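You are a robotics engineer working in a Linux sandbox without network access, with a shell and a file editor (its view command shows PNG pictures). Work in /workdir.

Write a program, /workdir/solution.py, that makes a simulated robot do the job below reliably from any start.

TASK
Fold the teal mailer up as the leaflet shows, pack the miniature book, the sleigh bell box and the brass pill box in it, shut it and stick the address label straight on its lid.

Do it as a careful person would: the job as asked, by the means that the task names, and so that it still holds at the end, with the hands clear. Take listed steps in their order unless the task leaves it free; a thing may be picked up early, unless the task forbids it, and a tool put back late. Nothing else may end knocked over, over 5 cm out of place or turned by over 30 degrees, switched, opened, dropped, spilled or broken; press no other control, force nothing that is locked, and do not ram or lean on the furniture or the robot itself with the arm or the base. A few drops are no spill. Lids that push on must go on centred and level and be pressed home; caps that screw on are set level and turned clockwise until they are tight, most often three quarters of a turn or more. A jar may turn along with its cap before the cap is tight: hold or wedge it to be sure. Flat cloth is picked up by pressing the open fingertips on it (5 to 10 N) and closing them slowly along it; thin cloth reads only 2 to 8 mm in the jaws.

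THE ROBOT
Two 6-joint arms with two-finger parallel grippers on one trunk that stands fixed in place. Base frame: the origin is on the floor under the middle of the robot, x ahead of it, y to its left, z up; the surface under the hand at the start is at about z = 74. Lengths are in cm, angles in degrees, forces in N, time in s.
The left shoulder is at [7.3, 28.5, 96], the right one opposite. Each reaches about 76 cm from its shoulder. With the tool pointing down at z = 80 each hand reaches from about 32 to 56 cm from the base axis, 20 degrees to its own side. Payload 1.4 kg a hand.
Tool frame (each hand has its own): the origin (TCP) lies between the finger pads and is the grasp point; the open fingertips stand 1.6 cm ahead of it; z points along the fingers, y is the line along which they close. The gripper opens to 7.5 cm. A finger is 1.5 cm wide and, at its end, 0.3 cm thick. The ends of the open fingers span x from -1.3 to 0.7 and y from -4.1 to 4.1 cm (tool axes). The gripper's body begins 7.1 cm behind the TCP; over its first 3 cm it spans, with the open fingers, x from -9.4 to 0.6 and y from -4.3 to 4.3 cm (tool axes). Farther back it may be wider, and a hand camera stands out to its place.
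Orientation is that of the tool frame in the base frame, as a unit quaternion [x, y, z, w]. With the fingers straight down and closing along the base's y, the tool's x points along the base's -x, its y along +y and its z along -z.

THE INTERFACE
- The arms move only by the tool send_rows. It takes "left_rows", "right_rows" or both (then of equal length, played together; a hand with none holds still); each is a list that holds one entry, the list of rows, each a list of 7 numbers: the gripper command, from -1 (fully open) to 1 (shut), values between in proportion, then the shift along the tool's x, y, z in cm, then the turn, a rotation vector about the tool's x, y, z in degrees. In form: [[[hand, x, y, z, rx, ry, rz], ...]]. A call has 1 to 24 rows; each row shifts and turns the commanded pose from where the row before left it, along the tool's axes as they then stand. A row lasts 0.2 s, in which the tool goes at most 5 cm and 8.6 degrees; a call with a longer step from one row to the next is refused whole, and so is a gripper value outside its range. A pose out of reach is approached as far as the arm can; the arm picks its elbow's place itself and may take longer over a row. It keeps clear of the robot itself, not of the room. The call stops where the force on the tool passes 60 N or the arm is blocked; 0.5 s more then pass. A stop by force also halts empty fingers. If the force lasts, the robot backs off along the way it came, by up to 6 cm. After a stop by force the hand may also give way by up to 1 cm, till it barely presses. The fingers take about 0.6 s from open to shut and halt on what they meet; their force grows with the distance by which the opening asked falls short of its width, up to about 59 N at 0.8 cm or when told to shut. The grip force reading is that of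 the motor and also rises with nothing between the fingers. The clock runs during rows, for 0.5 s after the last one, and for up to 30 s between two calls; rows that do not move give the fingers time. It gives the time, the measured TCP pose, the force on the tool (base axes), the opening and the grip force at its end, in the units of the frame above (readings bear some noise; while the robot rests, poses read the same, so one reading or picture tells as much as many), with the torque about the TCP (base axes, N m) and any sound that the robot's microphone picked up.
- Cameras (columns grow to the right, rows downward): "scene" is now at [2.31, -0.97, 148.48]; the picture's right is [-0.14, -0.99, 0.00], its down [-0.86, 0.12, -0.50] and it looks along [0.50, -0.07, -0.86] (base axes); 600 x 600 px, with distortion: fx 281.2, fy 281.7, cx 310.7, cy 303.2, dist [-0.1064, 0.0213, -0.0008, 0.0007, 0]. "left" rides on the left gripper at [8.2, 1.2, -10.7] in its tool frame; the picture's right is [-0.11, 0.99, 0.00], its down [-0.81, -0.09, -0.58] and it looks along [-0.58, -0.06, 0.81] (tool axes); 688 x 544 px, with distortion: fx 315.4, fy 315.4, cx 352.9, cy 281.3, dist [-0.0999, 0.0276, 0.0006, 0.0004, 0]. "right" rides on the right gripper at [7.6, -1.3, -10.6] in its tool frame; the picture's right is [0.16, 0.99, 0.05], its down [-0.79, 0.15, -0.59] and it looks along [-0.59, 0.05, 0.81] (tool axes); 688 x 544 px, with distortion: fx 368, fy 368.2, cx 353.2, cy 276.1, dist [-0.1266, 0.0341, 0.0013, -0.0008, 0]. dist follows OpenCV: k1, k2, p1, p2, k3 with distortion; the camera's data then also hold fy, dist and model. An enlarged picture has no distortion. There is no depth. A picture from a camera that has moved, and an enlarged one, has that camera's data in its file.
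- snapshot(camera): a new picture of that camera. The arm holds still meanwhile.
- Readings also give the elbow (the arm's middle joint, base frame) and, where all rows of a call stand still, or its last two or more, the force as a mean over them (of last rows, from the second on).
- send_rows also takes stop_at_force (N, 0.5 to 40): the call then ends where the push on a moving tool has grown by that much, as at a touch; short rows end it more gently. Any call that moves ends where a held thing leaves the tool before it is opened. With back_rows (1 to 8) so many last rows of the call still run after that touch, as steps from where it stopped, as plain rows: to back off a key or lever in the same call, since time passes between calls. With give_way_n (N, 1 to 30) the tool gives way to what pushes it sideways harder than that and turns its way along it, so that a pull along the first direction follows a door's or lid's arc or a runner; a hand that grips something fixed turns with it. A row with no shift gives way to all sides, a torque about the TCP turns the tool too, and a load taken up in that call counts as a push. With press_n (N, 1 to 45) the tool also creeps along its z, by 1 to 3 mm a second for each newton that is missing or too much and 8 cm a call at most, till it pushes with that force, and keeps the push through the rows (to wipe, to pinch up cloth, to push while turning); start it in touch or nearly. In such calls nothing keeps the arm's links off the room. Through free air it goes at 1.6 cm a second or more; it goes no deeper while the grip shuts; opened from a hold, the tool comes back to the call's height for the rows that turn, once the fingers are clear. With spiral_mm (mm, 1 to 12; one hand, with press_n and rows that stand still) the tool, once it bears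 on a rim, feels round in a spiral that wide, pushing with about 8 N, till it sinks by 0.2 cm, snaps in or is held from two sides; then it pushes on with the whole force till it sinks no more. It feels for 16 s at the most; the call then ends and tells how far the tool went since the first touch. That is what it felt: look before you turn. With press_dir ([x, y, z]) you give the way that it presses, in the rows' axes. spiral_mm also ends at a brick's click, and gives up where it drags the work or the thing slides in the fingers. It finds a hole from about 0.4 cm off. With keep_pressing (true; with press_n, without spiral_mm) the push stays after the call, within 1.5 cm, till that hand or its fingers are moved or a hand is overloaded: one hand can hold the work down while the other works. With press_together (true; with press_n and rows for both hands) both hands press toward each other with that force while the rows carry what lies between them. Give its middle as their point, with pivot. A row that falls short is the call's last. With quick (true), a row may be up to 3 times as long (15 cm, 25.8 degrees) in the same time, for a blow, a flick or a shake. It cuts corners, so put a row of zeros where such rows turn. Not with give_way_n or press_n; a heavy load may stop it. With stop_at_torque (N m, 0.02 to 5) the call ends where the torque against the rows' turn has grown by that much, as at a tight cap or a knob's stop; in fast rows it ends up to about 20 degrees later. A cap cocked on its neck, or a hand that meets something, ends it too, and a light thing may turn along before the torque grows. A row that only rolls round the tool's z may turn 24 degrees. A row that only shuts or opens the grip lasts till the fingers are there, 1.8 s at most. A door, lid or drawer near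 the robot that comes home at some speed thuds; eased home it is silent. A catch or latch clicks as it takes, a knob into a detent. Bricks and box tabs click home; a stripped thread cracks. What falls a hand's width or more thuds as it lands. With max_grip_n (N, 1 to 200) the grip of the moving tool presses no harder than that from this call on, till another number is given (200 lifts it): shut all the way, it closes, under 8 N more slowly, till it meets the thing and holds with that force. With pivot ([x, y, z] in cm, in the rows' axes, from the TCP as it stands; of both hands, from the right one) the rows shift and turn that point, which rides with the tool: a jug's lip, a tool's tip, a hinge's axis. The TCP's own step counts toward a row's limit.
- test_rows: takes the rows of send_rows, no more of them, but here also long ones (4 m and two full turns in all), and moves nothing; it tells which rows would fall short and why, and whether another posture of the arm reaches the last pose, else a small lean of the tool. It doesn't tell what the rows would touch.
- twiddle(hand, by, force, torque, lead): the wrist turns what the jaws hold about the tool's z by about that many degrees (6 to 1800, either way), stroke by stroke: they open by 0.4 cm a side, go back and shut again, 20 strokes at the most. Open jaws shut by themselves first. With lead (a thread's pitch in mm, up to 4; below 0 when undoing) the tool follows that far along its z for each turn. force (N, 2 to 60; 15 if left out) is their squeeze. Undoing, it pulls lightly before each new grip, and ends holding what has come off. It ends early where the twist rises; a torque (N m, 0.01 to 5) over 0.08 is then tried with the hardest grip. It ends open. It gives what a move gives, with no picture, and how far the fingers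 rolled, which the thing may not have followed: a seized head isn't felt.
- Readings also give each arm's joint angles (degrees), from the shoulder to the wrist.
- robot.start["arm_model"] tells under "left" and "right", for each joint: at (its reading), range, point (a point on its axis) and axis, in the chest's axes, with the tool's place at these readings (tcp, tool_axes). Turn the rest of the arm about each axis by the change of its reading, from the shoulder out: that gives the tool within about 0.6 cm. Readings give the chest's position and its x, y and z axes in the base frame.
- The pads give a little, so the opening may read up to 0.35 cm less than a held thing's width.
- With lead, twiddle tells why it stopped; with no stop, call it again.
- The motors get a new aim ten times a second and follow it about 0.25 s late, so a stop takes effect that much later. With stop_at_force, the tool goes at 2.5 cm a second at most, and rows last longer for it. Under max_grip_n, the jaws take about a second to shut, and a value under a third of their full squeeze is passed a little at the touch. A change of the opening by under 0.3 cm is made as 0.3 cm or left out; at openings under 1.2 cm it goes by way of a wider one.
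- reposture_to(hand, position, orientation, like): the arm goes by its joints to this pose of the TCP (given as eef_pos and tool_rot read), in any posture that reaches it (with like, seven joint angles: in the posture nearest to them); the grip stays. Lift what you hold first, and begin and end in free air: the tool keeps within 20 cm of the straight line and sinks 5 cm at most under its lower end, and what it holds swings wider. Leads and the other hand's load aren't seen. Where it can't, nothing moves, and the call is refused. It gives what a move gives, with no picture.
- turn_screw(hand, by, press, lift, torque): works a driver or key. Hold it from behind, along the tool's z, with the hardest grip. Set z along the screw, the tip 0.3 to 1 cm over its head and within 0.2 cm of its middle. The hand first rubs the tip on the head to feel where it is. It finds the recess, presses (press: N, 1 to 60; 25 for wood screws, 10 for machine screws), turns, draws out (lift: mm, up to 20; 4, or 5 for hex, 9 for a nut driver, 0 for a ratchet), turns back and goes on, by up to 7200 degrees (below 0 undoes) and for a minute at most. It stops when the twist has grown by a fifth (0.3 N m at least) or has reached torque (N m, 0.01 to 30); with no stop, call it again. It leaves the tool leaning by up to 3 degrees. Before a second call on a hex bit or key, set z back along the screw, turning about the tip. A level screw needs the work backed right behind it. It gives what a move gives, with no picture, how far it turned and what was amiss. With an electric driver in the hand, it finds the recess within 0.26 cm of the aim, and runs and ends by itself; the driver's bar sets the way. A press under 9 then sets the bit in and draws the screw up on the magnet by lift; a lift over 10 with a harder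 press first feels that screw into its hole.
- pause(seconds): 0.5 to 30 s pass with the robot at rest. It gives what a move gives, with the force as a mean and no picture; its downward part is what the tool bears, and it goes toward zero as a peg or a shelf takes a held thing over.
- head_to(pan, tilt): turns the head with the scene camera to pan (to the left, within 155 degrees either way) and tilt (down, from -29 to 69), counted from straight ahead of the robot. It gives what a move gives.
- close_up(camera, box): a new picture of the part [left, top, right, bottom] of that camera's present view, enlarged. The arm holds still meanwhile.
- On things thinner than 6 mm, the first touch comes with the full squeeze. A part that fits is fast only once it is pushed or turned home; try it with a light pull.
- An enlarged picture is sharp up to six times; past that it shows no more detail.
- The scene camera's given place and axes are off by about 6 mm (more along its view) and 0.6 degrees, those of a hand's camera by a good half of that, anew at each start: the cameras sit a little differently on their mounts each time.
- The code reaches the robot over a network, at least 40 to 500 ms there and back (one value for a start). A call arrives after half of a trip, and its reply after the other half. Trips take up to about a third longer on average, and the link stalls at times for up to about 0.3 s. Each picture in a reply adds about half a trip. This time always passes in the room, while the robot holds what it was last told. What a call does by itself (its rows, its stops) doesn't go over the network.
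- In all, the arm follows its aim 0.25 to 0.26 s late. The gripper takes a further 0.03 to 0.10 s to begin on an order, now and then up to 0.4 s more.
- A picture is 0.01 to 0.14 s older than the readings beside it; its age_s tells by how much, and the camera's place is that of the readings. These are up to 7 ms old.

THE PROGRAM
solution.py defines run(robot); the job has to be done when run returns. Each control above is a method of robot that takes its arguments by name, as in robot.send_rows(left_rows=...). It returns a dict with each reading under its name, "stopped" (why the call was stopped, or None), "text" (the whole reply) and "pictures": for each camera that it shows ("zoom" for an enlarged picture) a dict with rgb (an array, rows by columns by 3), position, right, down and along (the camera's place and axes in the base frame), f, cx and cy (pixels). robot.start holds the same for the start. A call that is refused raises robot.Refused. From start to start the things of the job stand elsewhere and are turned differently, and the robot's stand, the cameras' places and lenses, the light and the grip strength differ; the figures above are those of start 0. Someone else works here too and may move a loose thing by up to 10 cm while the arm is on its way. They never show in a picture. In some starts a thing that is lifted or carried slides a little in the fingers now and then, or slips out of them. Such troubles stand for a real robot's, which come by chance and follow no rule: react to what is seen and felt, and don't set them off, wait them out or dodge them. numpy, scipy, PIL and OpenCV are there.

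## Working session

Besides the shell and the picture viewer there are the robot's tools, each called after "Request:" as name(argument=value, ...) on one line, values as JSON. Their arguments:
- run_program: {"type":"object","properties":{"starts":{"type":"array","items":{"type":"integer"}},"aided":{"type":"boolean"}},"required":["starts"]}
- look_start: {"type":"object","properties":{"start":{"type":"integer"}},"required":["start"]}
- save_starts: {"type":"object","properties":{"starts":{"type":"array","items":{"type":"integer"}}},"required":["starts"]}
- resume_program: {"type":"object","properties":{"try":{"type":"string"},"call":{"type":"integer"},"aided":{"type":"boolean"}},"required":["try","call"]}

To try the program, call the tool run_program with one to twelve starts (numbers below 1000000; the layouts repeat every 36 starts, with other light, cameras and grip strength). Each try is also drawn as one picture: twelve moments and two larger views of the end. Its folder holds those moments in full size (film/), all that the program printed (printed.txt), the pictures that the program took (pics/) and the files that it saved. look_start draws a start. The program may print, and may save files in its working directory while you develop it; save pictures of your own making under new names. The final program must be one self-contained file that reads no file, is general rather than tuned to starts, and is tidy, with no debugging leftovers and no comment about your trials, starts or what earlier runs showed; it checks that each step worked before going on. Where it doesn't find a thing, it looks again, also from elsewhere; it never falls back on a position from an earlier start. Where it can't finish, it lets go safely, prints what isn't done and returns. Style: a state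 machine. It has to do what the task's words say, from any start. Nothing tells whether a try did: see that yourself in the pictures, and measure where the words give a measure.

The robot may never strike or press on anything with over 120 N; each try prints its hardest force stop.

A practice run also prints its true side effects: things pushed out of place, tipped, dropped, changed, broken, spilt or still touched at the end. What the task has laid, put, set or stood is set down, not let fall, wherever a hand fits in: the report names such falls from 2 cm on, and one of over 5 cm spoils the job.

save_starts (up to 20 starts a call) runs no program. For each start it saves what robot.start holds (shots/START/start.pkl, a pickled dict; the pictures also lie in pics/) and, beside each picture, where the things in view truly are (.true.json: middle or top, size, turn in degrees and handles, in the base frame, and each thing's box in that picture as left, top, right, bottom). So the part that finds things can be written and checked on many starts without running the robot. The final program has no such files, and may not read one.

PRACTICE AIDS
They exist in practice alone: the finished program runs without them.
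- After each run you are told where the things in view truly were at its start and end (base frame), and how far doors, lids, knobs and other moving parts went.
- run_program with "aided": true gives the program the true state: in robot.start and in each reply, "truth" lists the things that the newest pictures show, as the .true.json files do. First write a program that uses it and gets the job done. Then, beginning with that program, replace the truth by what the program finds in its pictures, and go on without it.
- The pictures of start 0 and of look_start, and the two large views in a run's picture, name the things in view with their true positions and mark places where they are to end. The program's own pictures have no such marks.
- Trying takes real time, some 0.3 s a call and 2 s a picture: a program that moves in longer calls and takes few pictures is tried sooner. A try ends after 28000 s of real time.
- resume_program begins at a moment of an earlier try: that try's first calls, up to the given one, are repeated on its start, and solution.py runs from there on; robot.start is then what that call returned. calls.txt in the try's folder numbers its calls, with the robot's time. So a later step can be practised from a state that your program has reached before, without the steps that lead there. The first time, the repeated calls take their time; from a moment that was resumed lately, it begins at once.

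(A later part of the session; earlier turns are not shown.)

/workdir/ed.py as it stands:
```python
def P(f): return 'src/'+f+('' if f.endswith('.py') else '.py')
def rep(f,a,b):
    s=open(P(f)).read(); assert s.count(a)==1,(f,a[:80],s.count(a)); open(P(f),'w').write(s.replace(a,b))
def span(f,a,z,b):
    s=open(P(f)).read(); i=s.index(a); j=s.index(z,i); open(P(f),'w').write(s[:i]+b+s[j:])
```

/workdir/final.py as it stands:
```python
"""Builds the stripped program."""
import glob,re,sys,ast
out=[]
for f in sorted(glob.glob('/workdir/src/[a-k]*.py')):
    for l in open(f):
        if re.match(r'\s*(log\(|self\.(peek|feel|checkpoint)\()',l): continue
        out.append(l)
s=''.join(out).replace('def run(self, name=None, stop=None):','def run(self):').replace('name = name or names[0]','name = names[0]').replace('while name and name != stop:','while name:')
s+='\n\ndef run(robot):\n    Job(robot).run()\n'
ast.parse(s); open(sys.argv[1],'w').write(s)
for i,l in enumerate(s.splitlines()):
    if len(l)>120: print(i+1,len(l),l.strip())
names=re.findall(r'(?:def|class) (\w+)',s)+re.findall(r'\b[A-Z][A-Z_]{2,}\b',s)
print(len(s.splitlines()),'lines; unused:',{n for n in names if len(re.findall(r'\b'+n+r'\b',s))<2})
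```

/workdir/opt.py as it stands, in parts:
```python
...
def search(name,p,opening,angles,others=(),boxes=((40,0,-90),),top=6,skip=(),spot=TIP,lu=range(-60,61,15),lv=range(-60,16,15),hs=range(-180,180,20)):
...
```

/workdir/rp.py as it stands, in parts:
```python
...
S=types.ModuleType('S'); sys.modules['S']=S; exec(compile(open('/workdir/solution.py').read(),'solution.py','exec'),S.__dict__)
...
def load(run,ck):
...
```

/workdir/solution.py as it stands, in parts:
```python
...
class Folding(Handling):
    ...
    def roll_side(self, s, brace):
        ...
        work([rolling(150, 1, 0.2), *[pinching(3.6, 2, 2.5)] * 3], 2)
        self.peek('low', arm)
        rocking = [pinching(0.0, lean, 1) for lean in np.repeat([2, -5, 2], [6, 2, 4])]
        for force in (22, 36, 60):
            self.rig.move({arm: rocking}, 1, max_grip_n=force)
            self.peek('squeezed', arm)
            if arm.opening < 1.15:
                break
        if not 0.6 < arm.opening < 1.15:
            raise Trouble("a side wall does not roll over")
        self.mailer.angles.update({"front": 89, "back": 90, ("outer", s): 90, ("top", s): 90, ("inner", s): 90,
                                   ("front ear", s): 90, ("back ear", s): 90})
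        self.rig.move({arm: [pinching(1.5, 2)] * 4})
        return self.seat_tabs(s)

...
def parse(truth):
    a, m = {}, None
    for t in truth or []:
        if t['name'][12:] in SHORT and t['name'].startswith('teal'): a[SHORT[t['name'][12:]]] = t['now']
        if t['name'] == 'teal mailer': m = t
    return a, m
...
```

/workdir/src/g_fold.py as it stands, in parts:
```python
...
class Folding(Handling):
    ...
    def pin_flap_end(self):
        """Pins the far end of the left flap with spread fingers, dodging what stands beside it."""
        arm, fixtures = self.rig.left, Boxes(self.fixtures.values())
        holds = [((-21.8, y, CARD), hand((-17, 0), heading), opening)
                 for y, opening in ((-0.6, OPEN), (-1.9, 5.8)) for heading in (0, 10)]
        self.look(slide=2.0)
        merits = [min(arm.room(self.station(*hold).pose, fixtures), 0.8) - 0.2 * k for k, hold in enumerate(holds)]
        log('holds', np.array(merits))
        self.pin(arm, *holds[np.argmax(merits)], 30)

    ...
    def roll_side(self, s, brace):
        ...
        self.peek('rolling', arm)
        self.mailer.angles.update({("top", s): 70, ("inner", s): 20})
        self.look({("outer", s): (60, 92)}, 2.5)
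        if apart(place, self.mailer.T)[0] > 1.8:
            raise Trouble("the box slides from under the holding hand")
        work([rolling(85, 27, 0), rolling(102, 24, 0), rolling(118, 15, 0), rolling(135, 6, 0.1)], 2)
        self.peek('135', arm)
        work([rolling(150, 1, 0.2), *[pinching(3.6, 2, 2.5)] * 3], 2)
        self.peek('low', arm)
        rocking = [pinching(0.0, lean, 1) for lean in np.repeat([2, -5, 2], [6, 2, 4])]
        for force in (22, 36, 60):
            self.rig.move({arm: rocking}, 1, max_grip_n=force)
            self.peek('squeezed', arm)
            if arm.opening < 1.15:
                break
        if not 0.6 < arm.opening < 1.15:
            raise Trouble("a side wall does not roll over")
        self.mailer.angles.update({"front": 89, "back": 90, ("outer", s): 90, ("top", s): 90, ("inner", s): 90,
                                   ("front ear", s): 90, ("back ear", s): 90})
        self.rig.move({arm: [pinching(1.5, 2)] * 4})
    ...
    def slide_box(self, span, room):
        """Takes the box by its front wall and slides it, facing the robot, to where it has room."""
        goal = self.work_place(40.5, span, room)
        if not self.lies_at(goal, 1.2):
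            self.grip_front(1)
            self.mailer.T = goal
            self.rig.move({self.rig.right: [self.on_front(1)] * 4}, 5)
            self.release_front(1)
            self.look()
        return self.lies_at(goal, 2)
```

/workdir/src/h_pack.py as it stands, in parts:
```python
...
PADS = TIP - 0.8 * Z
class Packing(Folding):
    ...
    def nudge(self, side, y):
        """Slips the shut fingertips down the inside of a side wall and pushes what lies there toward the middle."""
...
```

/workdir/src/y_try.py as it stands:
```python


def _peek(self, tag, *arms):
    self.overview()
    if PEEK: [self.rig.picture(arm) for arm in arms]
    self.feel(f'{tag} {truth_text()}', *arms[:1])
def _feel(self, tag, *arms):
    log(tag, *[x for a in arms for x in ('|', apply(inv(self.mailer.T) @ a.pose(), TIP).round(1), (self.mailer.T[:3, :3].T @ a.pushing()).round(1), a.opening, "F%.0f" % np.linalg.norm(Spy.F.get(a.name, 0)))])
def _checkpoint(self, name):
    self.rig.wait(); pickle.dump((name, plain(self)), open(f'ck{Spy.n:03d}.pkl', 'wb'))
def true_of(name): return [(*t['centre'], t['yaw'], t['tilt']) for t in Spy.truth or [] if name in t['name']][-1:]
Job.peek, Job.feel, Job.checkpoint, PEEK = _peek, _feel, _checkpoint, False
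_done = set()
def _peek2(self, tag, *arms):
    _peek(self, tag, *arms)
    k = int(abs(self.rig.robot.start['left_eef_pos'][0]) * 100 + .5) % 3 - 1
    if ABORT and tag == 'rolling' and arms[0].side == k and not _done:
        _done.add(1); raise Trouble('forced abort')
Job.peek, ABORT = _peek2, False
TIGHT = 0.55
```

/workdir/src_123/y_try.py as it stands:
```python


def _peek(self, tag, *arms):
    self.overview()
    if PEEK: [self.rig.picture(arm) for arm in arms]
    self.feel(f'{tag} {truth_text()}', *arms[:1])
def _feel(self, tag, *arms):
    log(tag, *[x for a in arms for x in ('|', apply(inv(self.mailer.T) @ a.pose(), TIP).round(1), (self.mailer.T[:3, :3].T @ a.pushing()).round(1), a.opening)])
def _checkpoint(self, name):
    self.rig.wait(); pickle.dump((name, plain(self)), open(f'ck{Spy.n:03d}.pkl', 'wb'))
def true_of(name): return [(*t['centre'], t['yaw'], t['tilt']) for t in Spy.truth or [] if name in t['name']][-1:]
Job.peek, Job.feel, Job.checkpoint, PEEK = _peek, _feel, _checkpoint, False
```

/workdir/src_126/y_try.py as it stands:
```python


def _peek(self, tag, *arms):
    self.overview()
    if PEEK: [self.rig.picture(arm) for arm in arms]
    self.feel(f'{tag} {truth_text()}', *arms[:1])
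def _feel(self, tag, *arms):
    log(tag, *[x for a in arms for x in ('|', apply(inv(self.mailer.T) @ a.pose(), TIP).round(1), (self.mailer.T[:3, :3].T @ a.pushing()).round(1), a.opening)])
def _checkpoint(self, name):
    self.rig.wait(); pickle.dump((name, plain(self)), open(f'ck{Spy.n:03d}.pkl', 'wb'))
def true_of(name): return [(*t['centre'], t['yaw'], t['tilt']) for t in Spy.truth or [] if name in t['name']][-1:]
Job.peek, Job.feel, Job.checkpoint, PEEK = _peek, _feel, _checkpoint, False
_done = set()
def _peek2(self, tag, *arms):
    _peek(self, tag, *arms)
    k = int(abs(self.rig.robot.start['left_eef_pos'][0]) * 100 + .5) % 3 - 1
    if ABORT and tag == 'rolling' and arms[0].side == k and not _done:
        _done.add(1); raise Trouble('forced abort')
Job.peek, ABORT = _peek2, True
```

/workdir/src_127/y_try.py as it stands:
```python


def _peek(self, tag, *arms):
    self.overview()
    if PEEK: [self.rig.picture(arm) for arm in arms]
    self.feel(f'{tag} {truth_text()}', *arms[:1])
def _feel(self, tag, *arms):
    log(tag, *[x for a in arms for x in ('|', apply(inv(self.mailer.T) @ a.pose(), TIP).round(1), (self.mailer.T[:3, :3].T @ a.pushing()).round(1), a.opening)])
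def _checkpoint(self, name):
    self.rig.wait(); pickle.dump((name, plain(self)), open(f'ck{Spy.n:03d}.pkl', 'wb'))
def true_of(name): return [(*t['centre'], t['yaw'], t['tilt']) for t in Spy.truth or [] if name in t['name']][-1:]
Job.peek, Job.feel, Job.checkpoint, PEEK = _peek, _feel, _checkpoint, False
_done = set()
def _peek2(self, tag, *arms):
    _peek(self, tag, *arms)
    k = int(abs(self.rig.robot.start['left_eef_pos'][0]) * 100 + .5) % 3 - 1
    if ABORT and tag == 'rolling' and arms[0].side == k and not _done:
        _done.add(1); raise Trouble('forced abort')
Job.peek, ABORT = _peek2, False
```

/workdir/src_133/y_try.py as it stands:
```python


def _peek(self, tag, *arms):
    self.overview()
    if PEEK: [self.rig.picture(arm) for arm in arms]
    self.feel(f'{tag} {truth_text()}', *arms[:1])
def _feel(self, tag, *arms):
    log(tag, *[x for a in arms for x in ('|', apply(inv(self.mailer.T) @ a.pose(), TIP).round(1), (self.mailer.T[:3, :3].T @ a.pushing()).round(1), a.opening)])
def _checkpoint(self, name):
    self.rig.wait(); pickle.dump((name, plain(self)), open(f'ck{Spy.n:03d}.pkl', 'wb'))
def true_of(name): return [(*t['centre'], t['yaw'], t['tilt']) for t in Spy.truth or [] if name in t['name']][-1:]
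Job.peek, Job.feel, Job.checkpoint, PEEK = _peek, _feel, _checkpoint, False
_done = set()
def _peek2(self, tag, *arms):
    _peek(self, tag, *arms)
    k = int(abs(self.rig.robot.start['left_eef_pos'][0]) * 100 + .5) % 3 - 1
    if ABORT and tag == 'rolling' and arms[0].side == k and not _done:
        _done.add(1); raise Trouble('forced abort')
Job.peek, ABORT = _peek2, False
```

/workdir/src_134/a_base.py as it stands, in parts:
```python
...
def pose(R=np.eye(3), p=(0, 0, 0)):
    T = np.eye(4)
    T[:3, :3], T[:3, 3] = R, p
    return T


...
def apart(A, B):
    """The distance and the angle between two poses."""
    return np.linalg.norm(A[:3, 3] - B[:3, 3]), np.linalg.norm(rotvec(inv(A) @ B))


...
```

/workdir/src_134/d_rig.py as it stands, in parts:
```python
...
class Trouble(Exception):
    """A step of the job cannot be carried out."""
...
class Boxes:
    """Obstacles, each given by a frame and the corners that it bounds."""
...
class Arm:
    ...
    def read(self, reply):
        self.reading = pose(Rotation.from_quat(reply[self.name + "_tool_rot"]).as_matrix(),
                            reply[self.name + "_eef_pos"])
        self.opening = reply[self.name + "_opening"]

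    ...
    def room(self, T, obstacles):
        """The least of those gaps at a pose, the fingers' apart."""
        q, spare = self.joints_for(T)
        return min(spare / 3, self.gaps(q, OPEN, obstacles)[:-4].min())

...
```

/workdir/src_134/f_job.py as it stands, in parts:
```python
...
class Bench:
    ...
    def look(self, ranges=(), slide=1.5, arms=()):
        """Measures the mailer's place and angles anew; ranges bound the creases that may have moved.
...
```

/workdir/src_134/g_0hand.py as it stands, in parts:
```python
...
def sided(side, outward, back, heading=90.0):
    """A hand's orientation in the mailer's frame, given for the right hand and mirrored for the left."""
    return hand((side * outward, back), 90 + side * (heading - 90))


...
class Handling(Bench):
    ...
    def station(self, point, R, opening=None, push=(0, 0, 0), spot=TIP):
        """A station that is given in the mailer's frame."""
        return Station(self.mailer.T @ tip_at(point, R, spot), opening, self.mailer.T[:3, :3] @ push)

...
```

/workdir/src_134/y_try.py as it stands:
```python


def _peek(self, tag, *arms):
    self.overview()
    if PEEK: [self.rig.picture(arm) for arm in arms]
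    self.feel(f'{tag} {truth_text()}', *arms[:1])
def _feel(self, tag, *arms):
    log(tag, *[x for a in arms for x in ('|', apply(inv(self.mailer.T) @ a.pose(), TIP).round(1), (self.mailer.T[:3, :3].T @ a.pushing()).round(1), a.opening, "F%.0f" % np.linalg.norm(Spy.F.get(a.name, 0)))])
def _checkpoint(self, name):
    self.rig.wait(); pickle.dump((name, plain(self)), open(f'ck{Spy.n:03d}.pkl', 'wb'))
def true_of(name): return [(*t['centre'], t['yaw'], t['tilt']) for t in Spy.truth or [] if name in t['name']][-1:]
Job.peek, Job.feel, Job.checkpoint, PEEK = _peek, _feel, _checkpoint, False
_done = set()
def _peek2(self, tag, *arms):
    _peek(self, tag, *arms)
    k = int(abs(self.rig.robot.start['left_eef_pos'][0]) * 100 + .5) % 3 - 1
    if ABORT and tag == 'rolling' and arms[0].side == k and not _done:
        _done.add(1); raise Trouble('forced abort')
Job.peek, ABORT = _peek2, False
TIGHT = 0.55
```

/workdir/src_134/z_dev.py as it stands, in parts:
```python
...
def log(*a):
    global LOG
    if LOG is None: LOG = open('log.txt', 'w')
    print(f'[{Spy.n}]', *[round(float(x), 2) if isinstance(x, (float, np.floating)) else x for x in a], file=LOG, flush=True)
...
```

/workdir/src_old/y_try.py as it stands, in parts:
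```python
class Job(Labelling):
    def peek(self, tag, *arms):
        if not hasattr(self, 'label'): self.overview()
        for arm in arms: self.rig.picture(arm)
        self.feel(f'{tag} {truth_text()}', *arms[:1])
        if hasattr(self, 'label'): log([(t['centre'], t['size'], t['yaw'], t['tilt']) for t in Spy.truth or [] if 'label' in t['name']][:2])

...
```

```bash
cd /workdir && cat > e.py <<'E'
from ed import *
rep('g_fold',"        self.look(slide=2.0)\n        merits","        self.look()\n        merits")
rep('g_fold','''        self.peek('low', arm)
''','''        self.peek('low', arm)
        if apart(arm.pose(), arm.aim)[0] > 3:
            raise Trouble("the hand is caught above the side wall")
''')
E
python3 e.py; sed -i '/^TIGHT/d' src/y_try.py; grep -n TIGHT src/*; ./build.sh; grep -h '\] low' runs/1[23]*/log.txt | sed -E 's/.*\| \[ *([-0-9.]+) +([-0-9.]+) +([-0-9.]+) *\].*/\3/' | sort -n | tail -12 | tr '\n' ' '; echo
cat > t1.py <<'E'
from rp import *
import re,glob
for lg in sorted(glob.glob('runs/134*/log.txt')):
    run=lg.split('/')[1]; t=open(lg).read()
    m=re.search(r'\[(\d+)\] STATE pack the pill',t)
    out=[]
    if m:
        j=load(run,m[1]); S.log=lambda *a:None; j.peek=lambda *a:None; a=j.rig.right
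        for lift in (0,9.5):
            T=j.station((0,-2.1,1.2+lift),sided(1,0,-21),spot=PADS).pose
            out.append(round(float(a.room(T,Boxes(j.fixtures.values()))),1))
        a.opening=4.5; j.nudge(-1,-2); j.nudge(1,1)
    j=load(run,re.search(r'\[(\d+)\] STATE raise the back',t)[1]); S.log=lambda *a:out.append(a[1]) if a[0]=='holds' else 0
    j.pin=lambda *a:None; j.pin_flap_end()
    print(run,out)
E
python3 t1.py 2>&1 | grep -v "^\['" | tail -20
```

```text
10.1 10.1 10.1 10.1 10.1 10.1 10.2 10.2 10.2 10.2 10.3 10.4 
134_start217 [7.5, 9.4, array([0.8, 0.6, 0.4, 0.2])]
134_start224 [7.4, 7.3, array([ 0.41,  0.21,  0.01, -0.19])]
134_start250 [7.9, 11.1, array([ 0.14, -0.04, -0.26, -0.44])]
134_start254 [6.2, 9.1, array([ 0.8 ,  0.6 ,  0.4 , -0.06])]
134_start258 [6.7, 6.7, array([ 0.21, -0.08, -0.29, -0.48])]
134_start264 [8.2, 10.8, array([ 0.2 ,  0.06,  0.33, -0.11])]
134_start273 [10.1, 10.0, array([ 0.51,  0.28,  0.11, -0.12])]
134_start277 [7.3, 8.6, array([-0.39, -0.85,  0.4 ,  0.02])]
134_start278 [6.2, 6.0, array([ 0.8 ,  0.34,  0.16, -0.09])]
134_start282 [6.6, 6.3, array([ 0.12, -0.36, -0.53, -0.76])]
134_start283 [6.0, 5.6, array([0.8, 0.6, 0.4, 0.2])]
134_start286 [array([-0.08, -0.28, -0.48, -0.68])]
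```

```bash
cd /workdir && grep -H '\] low ' runs/1[123]*/log.txt | sed -E 's/runs.([^/]*).*\| \[ *([-0-9.]+) +([-0-9.]+) +([-0-9.]+) *\].*/\4 \1/' | sort -n | tail -12 | tr '\n' ';'; echo; python3 final.py solution.py && cp solution.py sol_135.py && cp -r src src_135 && wc solution.py && python3 -m pyflakes solution.py 2>&1 | head; grep -nE "log\(|peek|feel\(|TIGHT" solution.py | head; awk 'length>120' solution.py | wc -l
```

```text
5.4 122_start33;5.4 126_start67;5.5 123_start137;5.5 126_start137;5.6 119_start13;5.6 123_start138;5.7 126_start37;5.8 118_start26;6. 126_start44;6.2 116_start26;6.2 117_start26;6.2 122_start137;
2345 lines; unused: {'INTER_LINEAR', 'TM_CCORR', 'MORPH_OPEN', 'CHAIN_APPROX_SIMPLE', 'MORPH_CLOSE', 'BORDER_REPLICATE', 'RETR_EXTERNAL'}
  2345  15056 124221 solution.py
python3.13: No module named pyflakes
879:    brightness = np.log(picture.rgb.mean(2) + 40)
911:        misfit = np.abs(np.log((np.sort(sides) + step) / [thing.wide, thing.long])).sum()
920:    blue = np.log(picture.rgb[..., 2] + 20.0)
0
```

```bash
cd /workdir && python3 - <<'E'
import glob,re
for lg in sorted(glob.glob('runs/1[23]*/log.txt')):
    L=open(lg).read().splitlines()
    for i,l in enumerate(L):
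        if '] low ' in l:
            v=[[float(x) for x in g.split()] for g in re.findall(r'\[([-0-9. ]+ [-0-9. ]+)\]',l)]
            if v[0][2]>2.5:
                rest=[]
                for m in L[i+1:]:
                    if 'STATE' in m: rest.append(m.split('STATE')[1]); break
                    if 'clicks' in m or 'TROUBLE' in m: rest.append(m[-25:])
                print(lg[5:-8],l.split('@')[0],v,rest)
E
```

```text
122_start137 [404] low front=84 back=85 FEl=161 BEl=116 Wr=-3  [[9.5, 3.9, 6.2], [-6.1, 4.1, -20.2]] ['e wall does not roll over', ' fold the left ears in ']
122_start137 [985] low FEl=132 BEl=123 Or=60 Tr=66  [[8.7, -0.6, 3.2], [-3.3, 7.3, -17.8]] ['e wall does not roll over']
122_start33 [422] low FEl=136 BEl=113 Ir=19 FEr=104 BEr=110  [[5.9, 3.0, 5.4], [-2.0, 2.7, -17.5]] ['e wall does not roll over', ' fold the left ears in ']
123_start137 [342] low FEl=106 BEl=123 Wl=-6 Ir=17 FEr=113 BEr=118 Wr=3  [[5.6, 3.5, 5.5], [-1.5, 3.9, -17.1]] ['e wall does not roll over', ' fold the left ears in ']
123_start138 [347] low Tr=77 Ir=30 FEr=102 BEr=123 Wr=-5  [[8.0, -0.2, 5.6], [-4.7, 8.3, -18.8]] ['[405] clicks 0', ' fold the left ears in ']
123_start161 [408] low Tl=48 Il=72 FEl=118 BEl=113  [[-8.3, 0.0, 5.3], [4.6, 10.4, -26.1]] ['[428] clicks 2', ' make room for packing ']
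123_start33 [339] low BEl=98 Tr=59 Ir=61 FEr=110 BEr=110 Wr=3  [[6.7, 3.2, 5.2], [-1.7, 2.8, -16.1]] ['[351] clicks 2', ' set the left ears again ']
126_start133 [426] low Or=49 Tr=44 Ir=76  [[11.0, -0.3, 3.2], [-5.2, 4.6, -15.4]] ['e wall does not roll over', ' fold the left ears in ']
126_start137 [306] low FEl=117 BEl=105 Ir=14 FEr=125 Wr=3  [[5.0, 3.6, 5.5], [-0.7, 3.1, -15.6]] ['e wall does not roll over', ' fold the left ears in ']
126_start37 [417] low FEl=119 BEl=102 Or=67 Tr=8 Ir=109 FEr=121 BEr=130 Wr=6  [[6.8, 0.1, 4.5], [3.1, 11.6, -25.7]] ['e wall does not roll over', ' fold the left ears in ']
126_start37 [599] low Ol=84 Tl=29 BEl=111  [[-8.9, -0.4, 5.7], [5.3, 7.4, -22.6]] ['e wall does not roll over', ' make room for the left side ']
126_start44 [436] low Tl=65 Il=37 Tr=80 Ir=99  [[-7.8, 0.1, 6.0], [6.7, 10.1, -26.5]] ['e wall does not roll over', ' make room for the left side ']
126_start44 [464] low Ol=82 Tl=4 Il=111 BEl=121 Tr=80 Ir=99  [[-7.8, -0.8, 4.6], [4.5, 9.3, -21.8]] ['e wall does not roll over', ' make room for the left side ']
126_start67 [408] low Ol=85 Tl=56 Il=62 BEl=114 Tr=83  [[-8.7, -0.2, 5.4], [3.6, 11.5, -34.5]] ['[434] clicks 2', ' make room for packing ']
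134_start286 [362] low FEl=72 BEl=72 Tr=13 Ir=109 FEr=112 Wr=70  [[9.0, -0.5, 5.2], [-1.6, 15.6, -40.1]] ['[425] clicks 0', ' fold the left ears in ']
```

```bash
cd /workdir && cat > e.py <<'E'
from ed import *
rep('g_fold','''        if apart(arm.pose(), arm.aim)[0] > 3:
            raise Trouble("the hand is caught above the side wall")
''','')
rep('g_fold',"if not 0.6 < arm.opening < 1.15:","if not 0.6 < arm.opening < 1.15 or apart(arm.pose(), arm.aim)[0] > 3.5:")
E
python3 e.py; python3 final.py solution.py && cp solution.py sol_135.py && rm -rf src_135 && cp -r src src_135 && python3 -c "import ast;ast.parse(open('solution.py').read())" && grep -n "pin_flap_end" -A10 solution.py | head -16; tail -5 solution.py
```

```text
2343 lines; unused: {'RETR_EXTERNAL', 'MORPH_CLOSE', 'TM_CCORR', 'BORDER_REPLICATE', 'MORPH_OPEN', 'CHAIN_APPROX_SIMPLE', 'INTER_LINEAR'}
1482:    def pin_flap_end(self):
1483-        """Pins the far end of the left flap with spread fingers, dodging what stands beside it."""
1484-        arm, fixtures = self.rig.left, Boxes(self.fixtures.values())
1485-        holds = [((-21.8, y, CARD), hand((-17, 0), heading), opening)
1486-                 for y, opening in ((-0.6, OPEN), (-1.9, 5.8)) for heading in (0, 10)]
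1487-        self.look()
1488-        merits = [min(arm.room(self.station(*hold).pose, fixtures), 0.8) - 0.2 * k for k, hold in enumerate(holds)]
1489-        self.pin(arm, *holds[np.argmax(merits)], 30)
1490-
1491-    def raise_back(self):
1492-        """Swings the back wall well past upright by the lid's wing; the pinning hand makes way halfway."""
--
1502:        self.pin_flap_end()
1503-        self.work(arm, [self.on_wing(max(angle, back), push=2.3) for angle in (55, 70, 85, 100, 115, 128, 139)], 5)
1504-        self.rig.wait(12)
1505-        self.work(arm, [self.on_wing(angle) for angle in (130, 115, 100, 85)], 6)
            name = [*names, None][names.index(name) + 1] if passed else states[name].fallback or name


def run(robot):
    Job(robot).run()
```

Request:
run_program(starts=[312,313,314,315,316,317,318,319,320,321,322,323])

```text
start 312: the program ran to its end; ended at 1314 s after 655 calls; force stops 0; side effects: none; picture: runs/135_start312/film.png
truly, at the start (base frame, cm): teal mailer middle [41.0, 4.7, 74.5], turned -130.0 degrees; miniature book middle [39.8, -40.6, 75.8], turned 91.0 degrees; teal mailer inside top [41.3, 4.4, 74.7], turned -130.0 degrees; sleigh bell box middle [40.1, -27.2, 76.0], turned 176.0 degrees; brass pill box middle [39.0, -33.1, 75.9], turned 35.0 degrees; address label middle [36.9, 43.3, 81.9], turned -95.0 degrees; label feeder middle [40.5, 42.9, 78.1], turned -95.0 degrees; teal mailer right back ear middle [40.1, -10.4, 74.5], turned to 0.0 degrees (shut 90.0, open 0.0); teal mailer right inner wall middle [28.3, -10.7, 74.5], turned to 0.0 degrees (shut 90.0, open 0.0); teal mailer right wall top middle [30.5, -8.0, 74.5], turned to 0.0 degrees (shut 90.0, open 0.0); teal mailer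 right outer wall middle [32.7, -5.3, 74.5], turned to -0.0 degrees (shut 90.0, open 0.0); teal mailer right lid wing middle [47.8, -15.3, 74.5], turned to 0.0 degrees (shut 90.0, open 0.0); order tray middle [39.0, -33.8, 75.0], turned -10.0 degrees; teal mailer right front ear middle [26.4, 1.0, 74.5], turned to -0.0 degrees (shut 90.0, open 0.0); teal mailer back wall middle [48.0, -1.1, 74.5], turned to -0.0 degrees (shut 90.0, open 0.0); teal mailer lid middle [54.8, -6.8, 74.5], turned to -0.0 degrees (shut 90.0, open 0.0)
truly, at the end (base frame, cm): teal mailer middle [42.9, 6.5, 74.5], turned -102.0 degrees; address label middle [43.2, 7.1, 80.8], turned -102.0 degrees; label feeder middle [40.5, 42.9, 78.1], turned -95.0 degrees; order tray middle [39.0, -33.9, 75.0], turned -10.0 degrees; mailing carton front flap middle [61.0, 35.6, 84.2], turned to 6.0 degrees (shut -90.0, open 60.0); mailing carton left flap middle [64.6, 45.7, 83.7], turned to 7.0 degrees (shut -90.0, open 60.0); teal mailer left wall top middle [44.9, 15.8, 80.9], turned to 88.8 degrees (shut 90.0, open 0.0); teal mailer left front ear middle [41.7, 16.5, 77.6], turned to 90.0 degrees (shut 90.0, open 0.0); teal mailer left outer wall middle [45.0, 16.1, 77.7], turned to 89.6 degrees (shut 90.0, open 0.0); teal mailer left inner wall middle [44.8, 15.4, 77.8], turned to 90.6 degrees (shut 90.0, open 0.0); teal mailer left lid wing middle [44.8, 14.9, 78.3], turned to 91.2 degrees (shut 90.0, open 0.0)
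truly, parts that move: teal mailer right back ear turns from 90 (shut) to 0 (open) degrees: 0 at the start, -3 to 153.9 on the way, 89.5 at the end; teal mailer right inner wall turns from 90 (shut) to 0 (open) degrees: 0 at the start, 0 to 110.5 on the way, 86.4 at the end; teal mailer right wall top turns from 90 (shut) to 0 (open) degrees: 0 at the start, 0 to 95.5 on the way, 92.9 at the end; teal mailer right outer wall turns from 90 (shut) to 0 (open) degrees: -0 at the start, -0.8 to 90.6 on the way, 89.6 at the end; teal mailer right lid wing turns from 90 (shut) to 0 (open) degrees: 0 at the start, -23.5 to 162.1 on the way, 92.3 at the end; teal mailer right front ear turns from 90 (shut) to 0 (open) degrees: -0 at the start, -2.9 to 162.2 on the way, 89.7 at the end; teal mailer back wall turns from 90 (shut) to 0 (open) degrees: -0 at the start, -0 to 91.2 on the way, 90.9 at the end; teal mailer lid turns from 90 (shut) to 0 (open) degrees: -0 at the start, -5.5 to 91.5 on the way, 91.4 at the end
Trouble trying to pack the pill box: the pill box is not in the fingers

start 313: the program ran to its end; ended at 1655 s after 703 calls; force stops 0; side effects: none; picture: runs/135_start313/film.png
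truly, at the start (base frame, cm): teal mailer middle [30.0, 2.3, 73.3], turned -87.0 degrees; miniature book middle [40.6, -25.5, 74.6], turned 84.0 degrees; teal mailer inside top [30.4, 2.3, 73.5], turned -87.0 degrees; sleigh bell box middle [42.9, -41.4, 74.7], turned -164.0 degrees; brass pill box middle [39.9, -33.8, 74.6], turned 57.0 degrees; address label middle [25.4, 41.8, 80.7], turned -66.0 degrees; teal mailer left outer wall middle [29.3, 15.3, 73.3], turned to -0.0 degrees (shut 90.0, open 0.0); teal mailer left back ear middle [38.3, 14.9, 73.3], turned to 0.0 degrees (shut 90.0, open 0.0); teal mailer back wall middle [39.1, 2.8, 73.3], turned to -0.0 degrees (shut 90.0, open 0.0); teal mailer left wall top middle [29.2, 18.8, 73.3], turned to 0.0 degrees (shut 90.0, open 0.0); teal mailer left front ear middle [20.5, 14.0, 73.3], turned to -0.0 degrees (shut 90.0, open 0.0); teal mailer front wall middle [21.0, 1.9, 73.3], turned to 0.0 degrees (shut 90.0, open 0.0); teal mailer left inner wall middle [29.0, 22.2, 73.3], turned to 0.0 degrees (shut 90.0, open 0.0); teal mailer right inner wall middle [31.0, -17.6, 73.3], turned to 0.0 degrees (shut 90.0, open 0.0); teal mailer left lid wing middle [47.4, 14.3, 73.3], turned to 0.0 degrees (shut 90.0, open 0.0); teal mailer lid middle [47.9, 3.2, 73.3], turned to -0.0 degrees (shut 90.0, open 0.0)
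truly, at the end (base frame, cm): teal mailer middle [41.4, 6.3, 73.3], turned -89.0 degrees; address label middle [42.1, 6.3, 79.6], turned -89.0 degrees; label feeder middle [28.8, 43.3, 76.9], turned -66.0 degrees; mailing carton right flap middle [45.6, 35.1, 82.5], turned to 5.0 degrees (shut -90.0, open 60.0); mailing carton front flap middle [52.9, 42.9, 82.9], turned to 6.0 degrees (shut -90.0, open 60.0); order tray middle [41.3, -32.6, 73.8], turned -166.0 degrees; mailing carton back flap middle [55.0, 30.1, 82.9], turned to 4.0 degrees (shut -90.0, open 60.0); mailing carton middle [53.9, 36.5, 76.3], turned -171.0 degrees; teal mailer left wall top middle [41.2, 15.8, 79.6], turned to 89.1 degrees (shut 90.0, open 0.0); mailing carton left flap middle [62.4, 37.9, 82.5], turned to 7.0 degrees (shut -90.0, open 60.0); teal mailer left front ear middle [37.9, 15.7, 76.4], turned to 90.0 degrees (shut 90.0, open 0.0); teal mailer left outer wall middle [41.2, 16.1, 76.5], turned to 89.6 degrees (shut 90.0, open 0.0); teal mailer left inner wall middle [41.2, 15.4, 76.5], turned to 90.2 degrees (shut 90.0, open 0.0); teal mailer left lid wing middle [41.3, 14.8, 77.1], turned to 95.5 degrees (shut 90.0, open 0.0)
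truly, parts that move: teal mailer left outer wall turns from 90 (shut) to 0 (open) degrees: -0 at the start, -1.1 to 91.1 on the way, 89.6 at the end; teal mailer left back ear turns from 90 (shut) to 0 (open) degrees: 0 at the start, -3 to 166.5 on the way, 89.5 at the end; teal mailer back wall turns from 90 (shut) to 0 (open) degrees: -0 at the start, -0 to 91.2 on the way, 90.8 at the end; teal mailer left wall top turns from 90 (shut) to 0 (open) degrees: 0 at the start, 0 to 90.2 on the way, 89.1 at the end; teal mailer left front ear turns from 90 (shut) to 0 (open) degrees: -0 at the start, -2.5 to 163 on the way, 90 at the end; teal mailer front wall turns from 90 (shut) to 0 (open) degrees: 0 at the start, 0 to 135.6 on the way, 89.5 at the end; teal mailer left inner wall turns from 90 (shut) to 0 (open) degrees: 0 at the start, 0 to 105.4 on the way, 90.2 at the end; teal mailer right inner wall turns from 90 (shut) to 0 (open) degrees: 0 at the start, 0 to 110.8 on the way, 86.5 at the end

start 314: the program ran to its end; ended at 1378 s after 614 calls; force stops 0; side effects: none; picture: runs/135_start314/film.png
truly, at the start (base frame, cm): teal mailer middle [35.4, -6.1, 75.0], turned -82.0 degrees; miniature book middle [40.5, -35.1, 76.2], turned -83.0 degrees; teal mailer inside top [35.8, -6.0, 75.2], turned -82.0 degrees; sleigh bell box middle [39.8, -51.0, 76.5], turned 13.0 degrees; brass pill box middle [40.9, -43.8, 76.3], turned -91.0 degrees; address label middle [31.8, 37.3, 82.4], turned -88.0 degrees; teal mailer left front ear middle [24.8, 4.6, 75.0], turned to -0.0 degrees (shut 90.0, open 0.0); teal mailer front wall middle [26.5, -7.4, 75.0], turned to 0.0 degrees (shut 90.0, open 0.0); teal mailer right inner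 wall middle [38.3, -25.8, 75.0], turned to 0.0 degrees (shut 90.0, open 0.0); teal mailer left outer wall middle [33.5, 6.8, 75.0], turned to -0.0 degrees (shut 90.0, open 0.0); teal mailer right wall top middle [37.8, -22.4, 75.0], turned to 0.0 degrees (shut 90.0, open 0.0); teal mailer right front ear middle [28.3, -19.4, 75.0], turned to -0.0 degrees (shut 90.0, open 0.0); teal mailer left wall top middle [33.0, 10.2, 75.0], turned to 0.0 degrees (shut 90.0, open 0.0); teal mailer right outer wall middle [37.3, -18.9, 75.0], turned to -0.0 degrees (shut 90.0, open 0.0); order tray middle [40.1, -42.6, 75.5], turned -171.0 degrees; teal mailer left inner wall middle [32.5, 13.6, 75.0], turned to 0.0 degrees (shut 90.0, open 0.0)
truly, at the end (base frame, cm): teal mailer middle [41.2, 5.8, 75.0], turned -88.0 degrees; address label middle [41.2, 6.0, 81.3], turned -88.0 degrees; label feeder middle [35.5, 37.4, 78.6], turned -88.0 degrees; order tray middle [39.5, -42.4, 75.5], turned -167.0 degrees; mailing carton back flap middle [56.5, 30.7, 84.7], turned to 4.0 degrees (shut -90.0, open 60.0); mailing carton left flap middle [51.4, 21.3, 84.2], turned to 7.0 degrees (shut -90.0, open 60.0); teal mailer left wall top middle [40.8, 15.3, 81.4], turned to 90.4 degrees (shut 90.0, open 0.0); teal mailer left front ear middle [37.5, 15.2, 78.1], turned to 89.5 degrees (shut 90.0, open 0.0); teal mailer left outer wall middle [40.8, 15.7, 78.2], turned to 89.6 degrees (shut 90.0, open 0.0); teal mailer left inner wall middle [40.8, 14.9, 78.2], turned to 89.0 degrees (shut 90.0, open 0.0); teal mailer left lid wing middle [41.0, 14.4, 78.8], turned to 93.4 degrees (shut 90.0, open 0.0)
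truly, parts that move: teal mailer left front ear turns from 90 (shut) to 0 (open) degrees: -0 at the start, -3.2 to 163.8 on the way, 89.5 at the end; teal mailer front wall turns from 90 (shut) to 0 (open) degrees: 0 at the start, 0 to 136.1 on the way, 89.4 at the end; teal mailer right inner wall turns from 90 (shut) to 0 (open) degrees: 0 at the start, 0 to 108.2 on the way, 89.7 at the end; teal mailer left outer wall turns from 90 (shut) to 0 (open) degrees: -0 at the start, -3.5 to 90.5 on the way, 89.6 at the end; teal mailer right wall top turns from 90 (shut) to 0 (open) degrees: 0 at the start, 0 to 90.5 on the way, 89.7 at the end; teal mailer right front ear turns from 90 (shut) to 0 (open) degrees: -0 at the start, -3.2 to 163.6 on the way, 89.5 at the end; teal mailer left wall top turns from 90 (shut) to 0 (open) degrees: 0 at the start, 0 to 98.6 on the way, 90.4 at the end; teal mailer right outer wall turns from 90 (shut) to 0 (open) degrees: -0 at the start, -0.9 to 90.7 on the way, 89.6 at the end

start 315: the program ran to its end; ended at 1380 s after 671 calls; force stops 0; side effects: none; picture: runs/135_start315/film.png
truly, at the start (base frame, cm): teal mailer middle [35.8, -9.4, 74.4], turned -91.0 degrees; miniature book middle [45.5, -41.2, 75.7], turned -55.0 degrees; teal mailer inside top [36.2, -9.4, 74.6], turned -91.0 degrees; sleigh bell box middle [30.8, -45.9, 75.9], turned -61.0 degrees; brass pill box middle [36.7, -43.6, 75.8], turned -68.0 degrees; address label middle [43.4, 26.1, 81.8], turned -50.0 degrees; teal mailer left front ear middle [27.2, 2.9, 74.4], turned to -0.0 degrees (shut 90.0, open 0.0); teal mailer right inner wall middle [35.4, -29.3, 74.4], turned to 0.0 degrees (shut 90.0, open 0.0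); teal mailer front wall middle [26.8, -9.2, 74.4], turned to 0.0 degrees (shut 90.0, open 0.0); teal mailer right wall top middle [35.4, -25.9, 74.4], turned to 0.0 degrees (shut 90.0, open 0.0); teal mailer left outer wall middle [36.1, 3.6, 74.4], turned to -0.0 degrees (shut 90.0, open 0.0); order tray middle [38.7, -43.3, 74.9], turned -64.0 degrees; teal mailer left wall top middle [36.2, 7.0, 74.4], turned to 0.0 degrees (shut 90.0, open 0.0); teal mailer right outer wall middle [35.5, -22.4, 74.4], turned to -0.0 degrees (shut 90.0, open 0.0); teal mailer left inner wall middle [36.3, 10.5, 74.4], turned to 0.0 degrees (shut 90.0, open 0.0); teal mailer right front ear middle [26.6, -21.3, 74.4], turned to -0.0 degrees (shut 90.0, open 0.0)
truly, at the end (base frame, cm): teal mailer middle [41.9, 7.0, 74.4], turned -94.0 degrees; address label middle [41.5, 6.8, 80.7], turned -94.0 degrees; order tray middle [39.1, -42.8, 74.9], turned -63.0 degrees; label feeder middle [46.2, 28.4, 78.0], turned -50.0 degrees; teal mailer left wall top middle [42.5, 16.5, 80.7], turned to 88.4 degrees (shut 90.0, open 0.0); teal mailer left front ear middle [39.2, 16.7, 77.5], turned to 89.8 degrees (shut 90.0, open 0.0); teal mailer left outer wall middle [42.5, 16.8, 77.6], turned to 89.6 degrees (shut 90.0, open 0.0); teal mailer left inner wall middle [42.5, 16.1, 77.6], turned to 90.9 degrees (shut 90.0, open 0.0); teal mailer left lid wing middle [42.5, 15.5, 78.2], turned to 93.3 degrees (shut 90.0, open 0.0)
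truly, parts that move: teal mailer left front ear turns from 90 (shut) to 0 (open) degrees: -0 at the start, -0.3 to 167.4 on the way, 89.8 at the end; teal mailer right inner wall turns from 90 (shut) to 0 (open) degrees: 0 at the start, 0 to 111.1 on the way, 91.7 at the end; teal mailer front wall turns from 90 (shut) to 0 (open) degrees: 0 at the start, 0 to 134.2 on the way, 89.4 at the end; teal mailer right wall top turns from 90 (shut) to 0 (open) degrees: 0 at the start, 0 to 88.7 on the way, 87.6 at the end; teal mailer left outer wall turns from 90 (shut) to 0 (open) degrees: -0 at the start, -9.7 to 90.6 on the way, 89.6 at the end; teal mailer left wall top turns from 90 (shut) to 0 (open) degrees: 0 at the start, 0 to 89.5 on the way, 88.4 at the end; teal mailer right outer wall turns from 90 (shut) to 0 (open) degrees: -0 at the start, -1.4 to 90.8 on the way, 89.6 at the end; teal mailer left inner wall turns from 90 (shut) to 0 (open) degrees: 0 at the start, 0 to 110.5 on the way, 90.9 at the end
Trouble trying to pack the book: the book is not in the fingers
The check failed after trying to shut the lid

start 316: the program ran to its end; ended at 1407 s after 633 calls; force stops 0; side effects: none; picture: runs/135_start316/film.png
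truly, at the start (base frame, cm): teal mailer middle [47.7, -5.0, 74.1], turned -110.0 degrees; miniature book middle [48.5, -34.4, 75.3], turned -36.0 degrees; teal mailer inside top [48.1, -5.1, 74.2], turned -110.0 degrees; sleigh bell box middle [61.9, -41.0, 75.5], turned 47.0 degrees; brass pill box middle [56.9, -37.4, 75.3], turned -31.0 degrees; address label middle [51.1, 36.4, 81.4], turned -71.0 degrees; label feeder middle [54.5, 37.6, 77.7], turned -71.0 degrees; mailing carton left flap middle [66.6, 37.9, 83.2], turned to 7.0 degrees (shut -90.0, open 60.0); teal mailer left front ear middle [43.6, 9.5, 74.1], turned to -0.0 degrees (shut 90.0, open 0.0); order tray middle [55.0, -37.2, 74.5], turned -134.0 degrees; teal mailer left inner wall middle [54.7, 13.7, 74.1], turned to 0.0 degrees (shut 90.0, open 0.0); teal mailer right inner wall middle [40.8, -23.6, 74.1], turned to 0.0 degrees (shut 90.0, open 0.0); teal mailer left wall top middle [53.5, 10.5, 74.1], turned to 0.0 degrees (shut 90.0, open 0.0)
truly, at the end (base frame, cm): teal mailer middle [42.6, 6.3, 74.1], turned -89.0 degrees; address label middle [43.3, 6.3, 80.4], turned -90.0 degrees; label feeder middle [54.5, 37.6, 77.7], turned -71.0 degrees; order tray middle [55.1, -37.2, 74.5], turned -134.0 degrees; teal mailer left wall top middle [42.5, 15.8, 80.4], turned to 89.5 degrees (shut 90.0, open 0.0); teal mailer left front ear middle [39.2, 15.7, 77.1], turned to 89.8 degrees (shut 90.0, open 0.0); teal mailer left outer wall middle [42.5, 16.1, 77.2], turned to 89.6 degrees (shut 90.0, open 0.0); teal mailer left inner wall middle [42.5, 15.4, 77.3], turned to 89.9 degrees (shut 90.0, open 0.0); teal mailer left lid wing middle [42.6, 14.9, 77.8], turned to 92.8 degrees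 (shut 90.0, open 0.0); mailing carton left flap middle [66.6, 37.9, 83.2], turned to 7.0 degrees (shut -90.0, open 60.0)
truly, parts that move: mailing carton left flap turns from -90 (shut) to 60 (open) degrees: 7 at the start, 7 to 7 on the way, 7 at the end; teal mailer left front ear turns from 90 (shut) to 0 (open) degrees: -0 at the start, -1.4 to 161.9 on the way, 89.8 at the end; teal mailer left inner wall turns from 90 (shut) to 0 (open) degrees: 0 at the start, 0 to 105.7 on the way, 89.9 at the end; teal mailer right inner wall turns from 90 (shut) to 0 (open) degrees: 0 at the start, 0 to 105.8 on the way, 90.2 at the end; teal mailer left wall top turns from 90 (shut) to 0 (open) degrees: 0 at the start, -0.1 to 90.3 on the way, 89.5 at the end; teal mailer right wall top turns from 90 (shut) to 0 (open) degrees: 0 at the start, -0.1 to 98.4 on the way, 89.2 at the end; teal mailer right outer wall turns from 90 (shut) to 0 (open) degrees: -0 at the start, -1 to 90.7 on the way, 89.6 at the end; teal mailer right front ear turns from 90 (shut) to 0 (open) degrees: -0 at the start, -1.4 to 164.9 on the way, 89.6 at the end

start 317: the program ran to its end; ended at 1311 s after 605 calls; force stops 0; side effects: none; picture: runs/135_start317/film.png
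truly, at the start (base frame, cm): teal mailer middle [38.4, -2.0, 74.1], turned -72.0 degrees; miniature book middle [54.2, -46.3, 75.4], turned 114.0 degrees; teal mailer inside top [38.8, -1.8, 74.2], turned -72.0 degrees; sleigh bell box middle [51.2, -33.0, 75.5], turned 13.0 degrees; brass pill box middle [51.8, -40.6, 75.4], turned 155.0 degrees; address label middle [38.7, 34.6, 81.4], turned -67.0 degrees; label feeder middle [42.2, 36.0, 77.7], turned -67.0 degrees; teal mailer left inner wall middle [32.2, 17.0, 74.1], turned to 0.0 degrees (shut 90.0, open 0.0); mailing carton back flap middle [59.8, 34.7, 83.7], turned to 4.0 degrees (shut -90.0, open 60.0); teal mailer left wall top middle [33.3, 13.7, 74.1], turned to 0.0 degrees (shut 90.0, open 0.0); mailing carton right flap middle [62.5, 45.0, 83.3], turned to 5.0 degrees (shut -90.0, open 60.0); teal mailer left outer wall middle [34.4, 10.4, 74.1], turned to -0.0 degrees (shut 90.0, open 0.0); teal mailer left back ear middle [43.1, 12.3, 74.1], turned to 0.0 degrees (shut 90.0, open 0.0); order tray middle [52.9, -39.4, 74.6], turned 27.0 degrees; teal mailer left front ear middle [26.2, 6.8, 74.1], turned to -0.0 degrees (shut 90.0, open 0.0); teal mailer left lid wing middle [52.1, 14.2, 74.1], turned to 0.0 degrees (shut 90.0, open 0.0)
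truly, at the end (base frame, cm): teal mailer middle [42.4, 5.8, 74.1], turned -89.0 degrees; address label middle [43.0, 5.8, 80.3], turned -89.0 degrees; label feeder middle [42.2, 36.0, 77.7], turned -67.0 degrees; order tray middle [52.9, -39.3, 74.6], turned 27.0 degrees; mailing carton back flap middle [59.8, 34.7, 83.7], turned to 4.0 degrees (shut -90.0, open 60.0); mailing carton right flap middle [62.5, 45.0, 83.3], turned to 5.0 degrees (shut -90.0, open 60.0); teal mailer left wall top middle [42.2, 15.3, 80.4], turned to 89.1 degrees (shut 90.0, open 0.0); teal mailer left front ear middle [38.9, 15.2, 77.1], turned to 89.8 degrees (shut 90.0, open 0.0); teal mailer left outer wall middle [42.2, 15.7, 77.3], turned to 89.6 degrees (shut 90.0, open 0.0); teal mailer left inner wall middle [42.2, 15.0, 77.3], turned to 90.3 degrees (shut 90.0, open 0.0); teal mailer left lid wing middle [42.3, 14.4, 77.8], turned to 92.3 degrees (shut 90.0, open 0.0)
truly, parts that move: teal mailer left inner wall turns from 90 (shut) to 0 (open) degrees: 0 at the start, 0 to 109.9 on the way, 90.3 at the end; mailing carton back flap turns from -90 (shut) to 60 (open) degrees: 4 at the start, 4 to 4 on the way, 4 at the end; teal mailer left wall top turns from 90 (shut) to 0 (open) degrees: 0 at the start, -0.1 to 92 on the way, 89.1 at the end; mailing carton right flap turns from -90 (shut) to 60 (open) degrees: 5 at the start, 5 to 5 on the way, 5 at the end; teal mailer left outer wall turns from 90 (shut) to 0 (open) degrees: -0 at the start, -8.4 to 90.5 on the way, 89.6 at the end; teal mailer left back ear turns from 90 (shut) to 0 (open) degrees: 0 at the start, -4.8 to 159.2 on the way, 89.5 at the end; teal mailer left front ear turns from 90 (shut) to 0 (open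) degrees: -0 at the start, -2.1 to 162.2 on the way, 89.8 at the end; teal mailer left lid wing turns from 90 (shut) to 0 (open) degrees: 0 at the start, -1.4 to 161.1 on the way, 92.3 at the end

start 318: the program ran to its end; ended at 1677 s after 689 calls; force stops 0; side effects: none; picture: runs/135_start318/film.png
truly, at the start (base frame, cm): teal mailer middle [46.1, 16.1, 74.9], turned -76.0 degrees; miniature book middle [51.2, -30.5, 76.2], turned -57.0 degrees; teal mailer inside top [46.4, 16.2, 75.1], turned -76.0 degrees; sleigh bell box middle [42.7, -18.8, 76.4], turned -75.0 degrees; brass pill box middle [46.9, -25.6, 76.2], turned 125.0 degrees; address label middle [32.1, 45.2, 82.3], turned -84.0 degrees; label feeder middle [35.8, 45.6, 78.5], turned -84.0 degrees; teal mailer left inner wall middle [41.2, 35.4, 74.9], turned to 0.0 degrees (shut 90.0, open 0.0); teal mailer left wall top middle [42.0, 32.1, 74.9], turned to 0.0 degrees (shut 90.0, open 0.0); teal mailer left front ear middle [34.4, 25.7, 74.9], turned to -0.0 degrees (shut 90.0, open 0.0); teal mailer left outer wall middle [42.9, 28.7, 74.9], turned to -0.0 degrees (shut 90.0, open 0.0); order tray middle [46.4, -25.3, 75.4], turned 30.0 degrees; mailing carton front flap middle [59.1, 50.0, 84.5], turned to 6.0 degrees (shut -90.0, open 60.0); teal mailer left back ear middle [51.7, 30.0, 74.9], turned to 0.0 degrees (shut 90.0, open 0.0); mailing carton right flap middle [63.6, 40.3, 84.1], turned to 5.0 degrees (shut -90.0, open 60.0); teal mailer front wall middle [37.3, 13.9, 74.9], turned to 0.0 degrees (shut 90.0, open 0.0)
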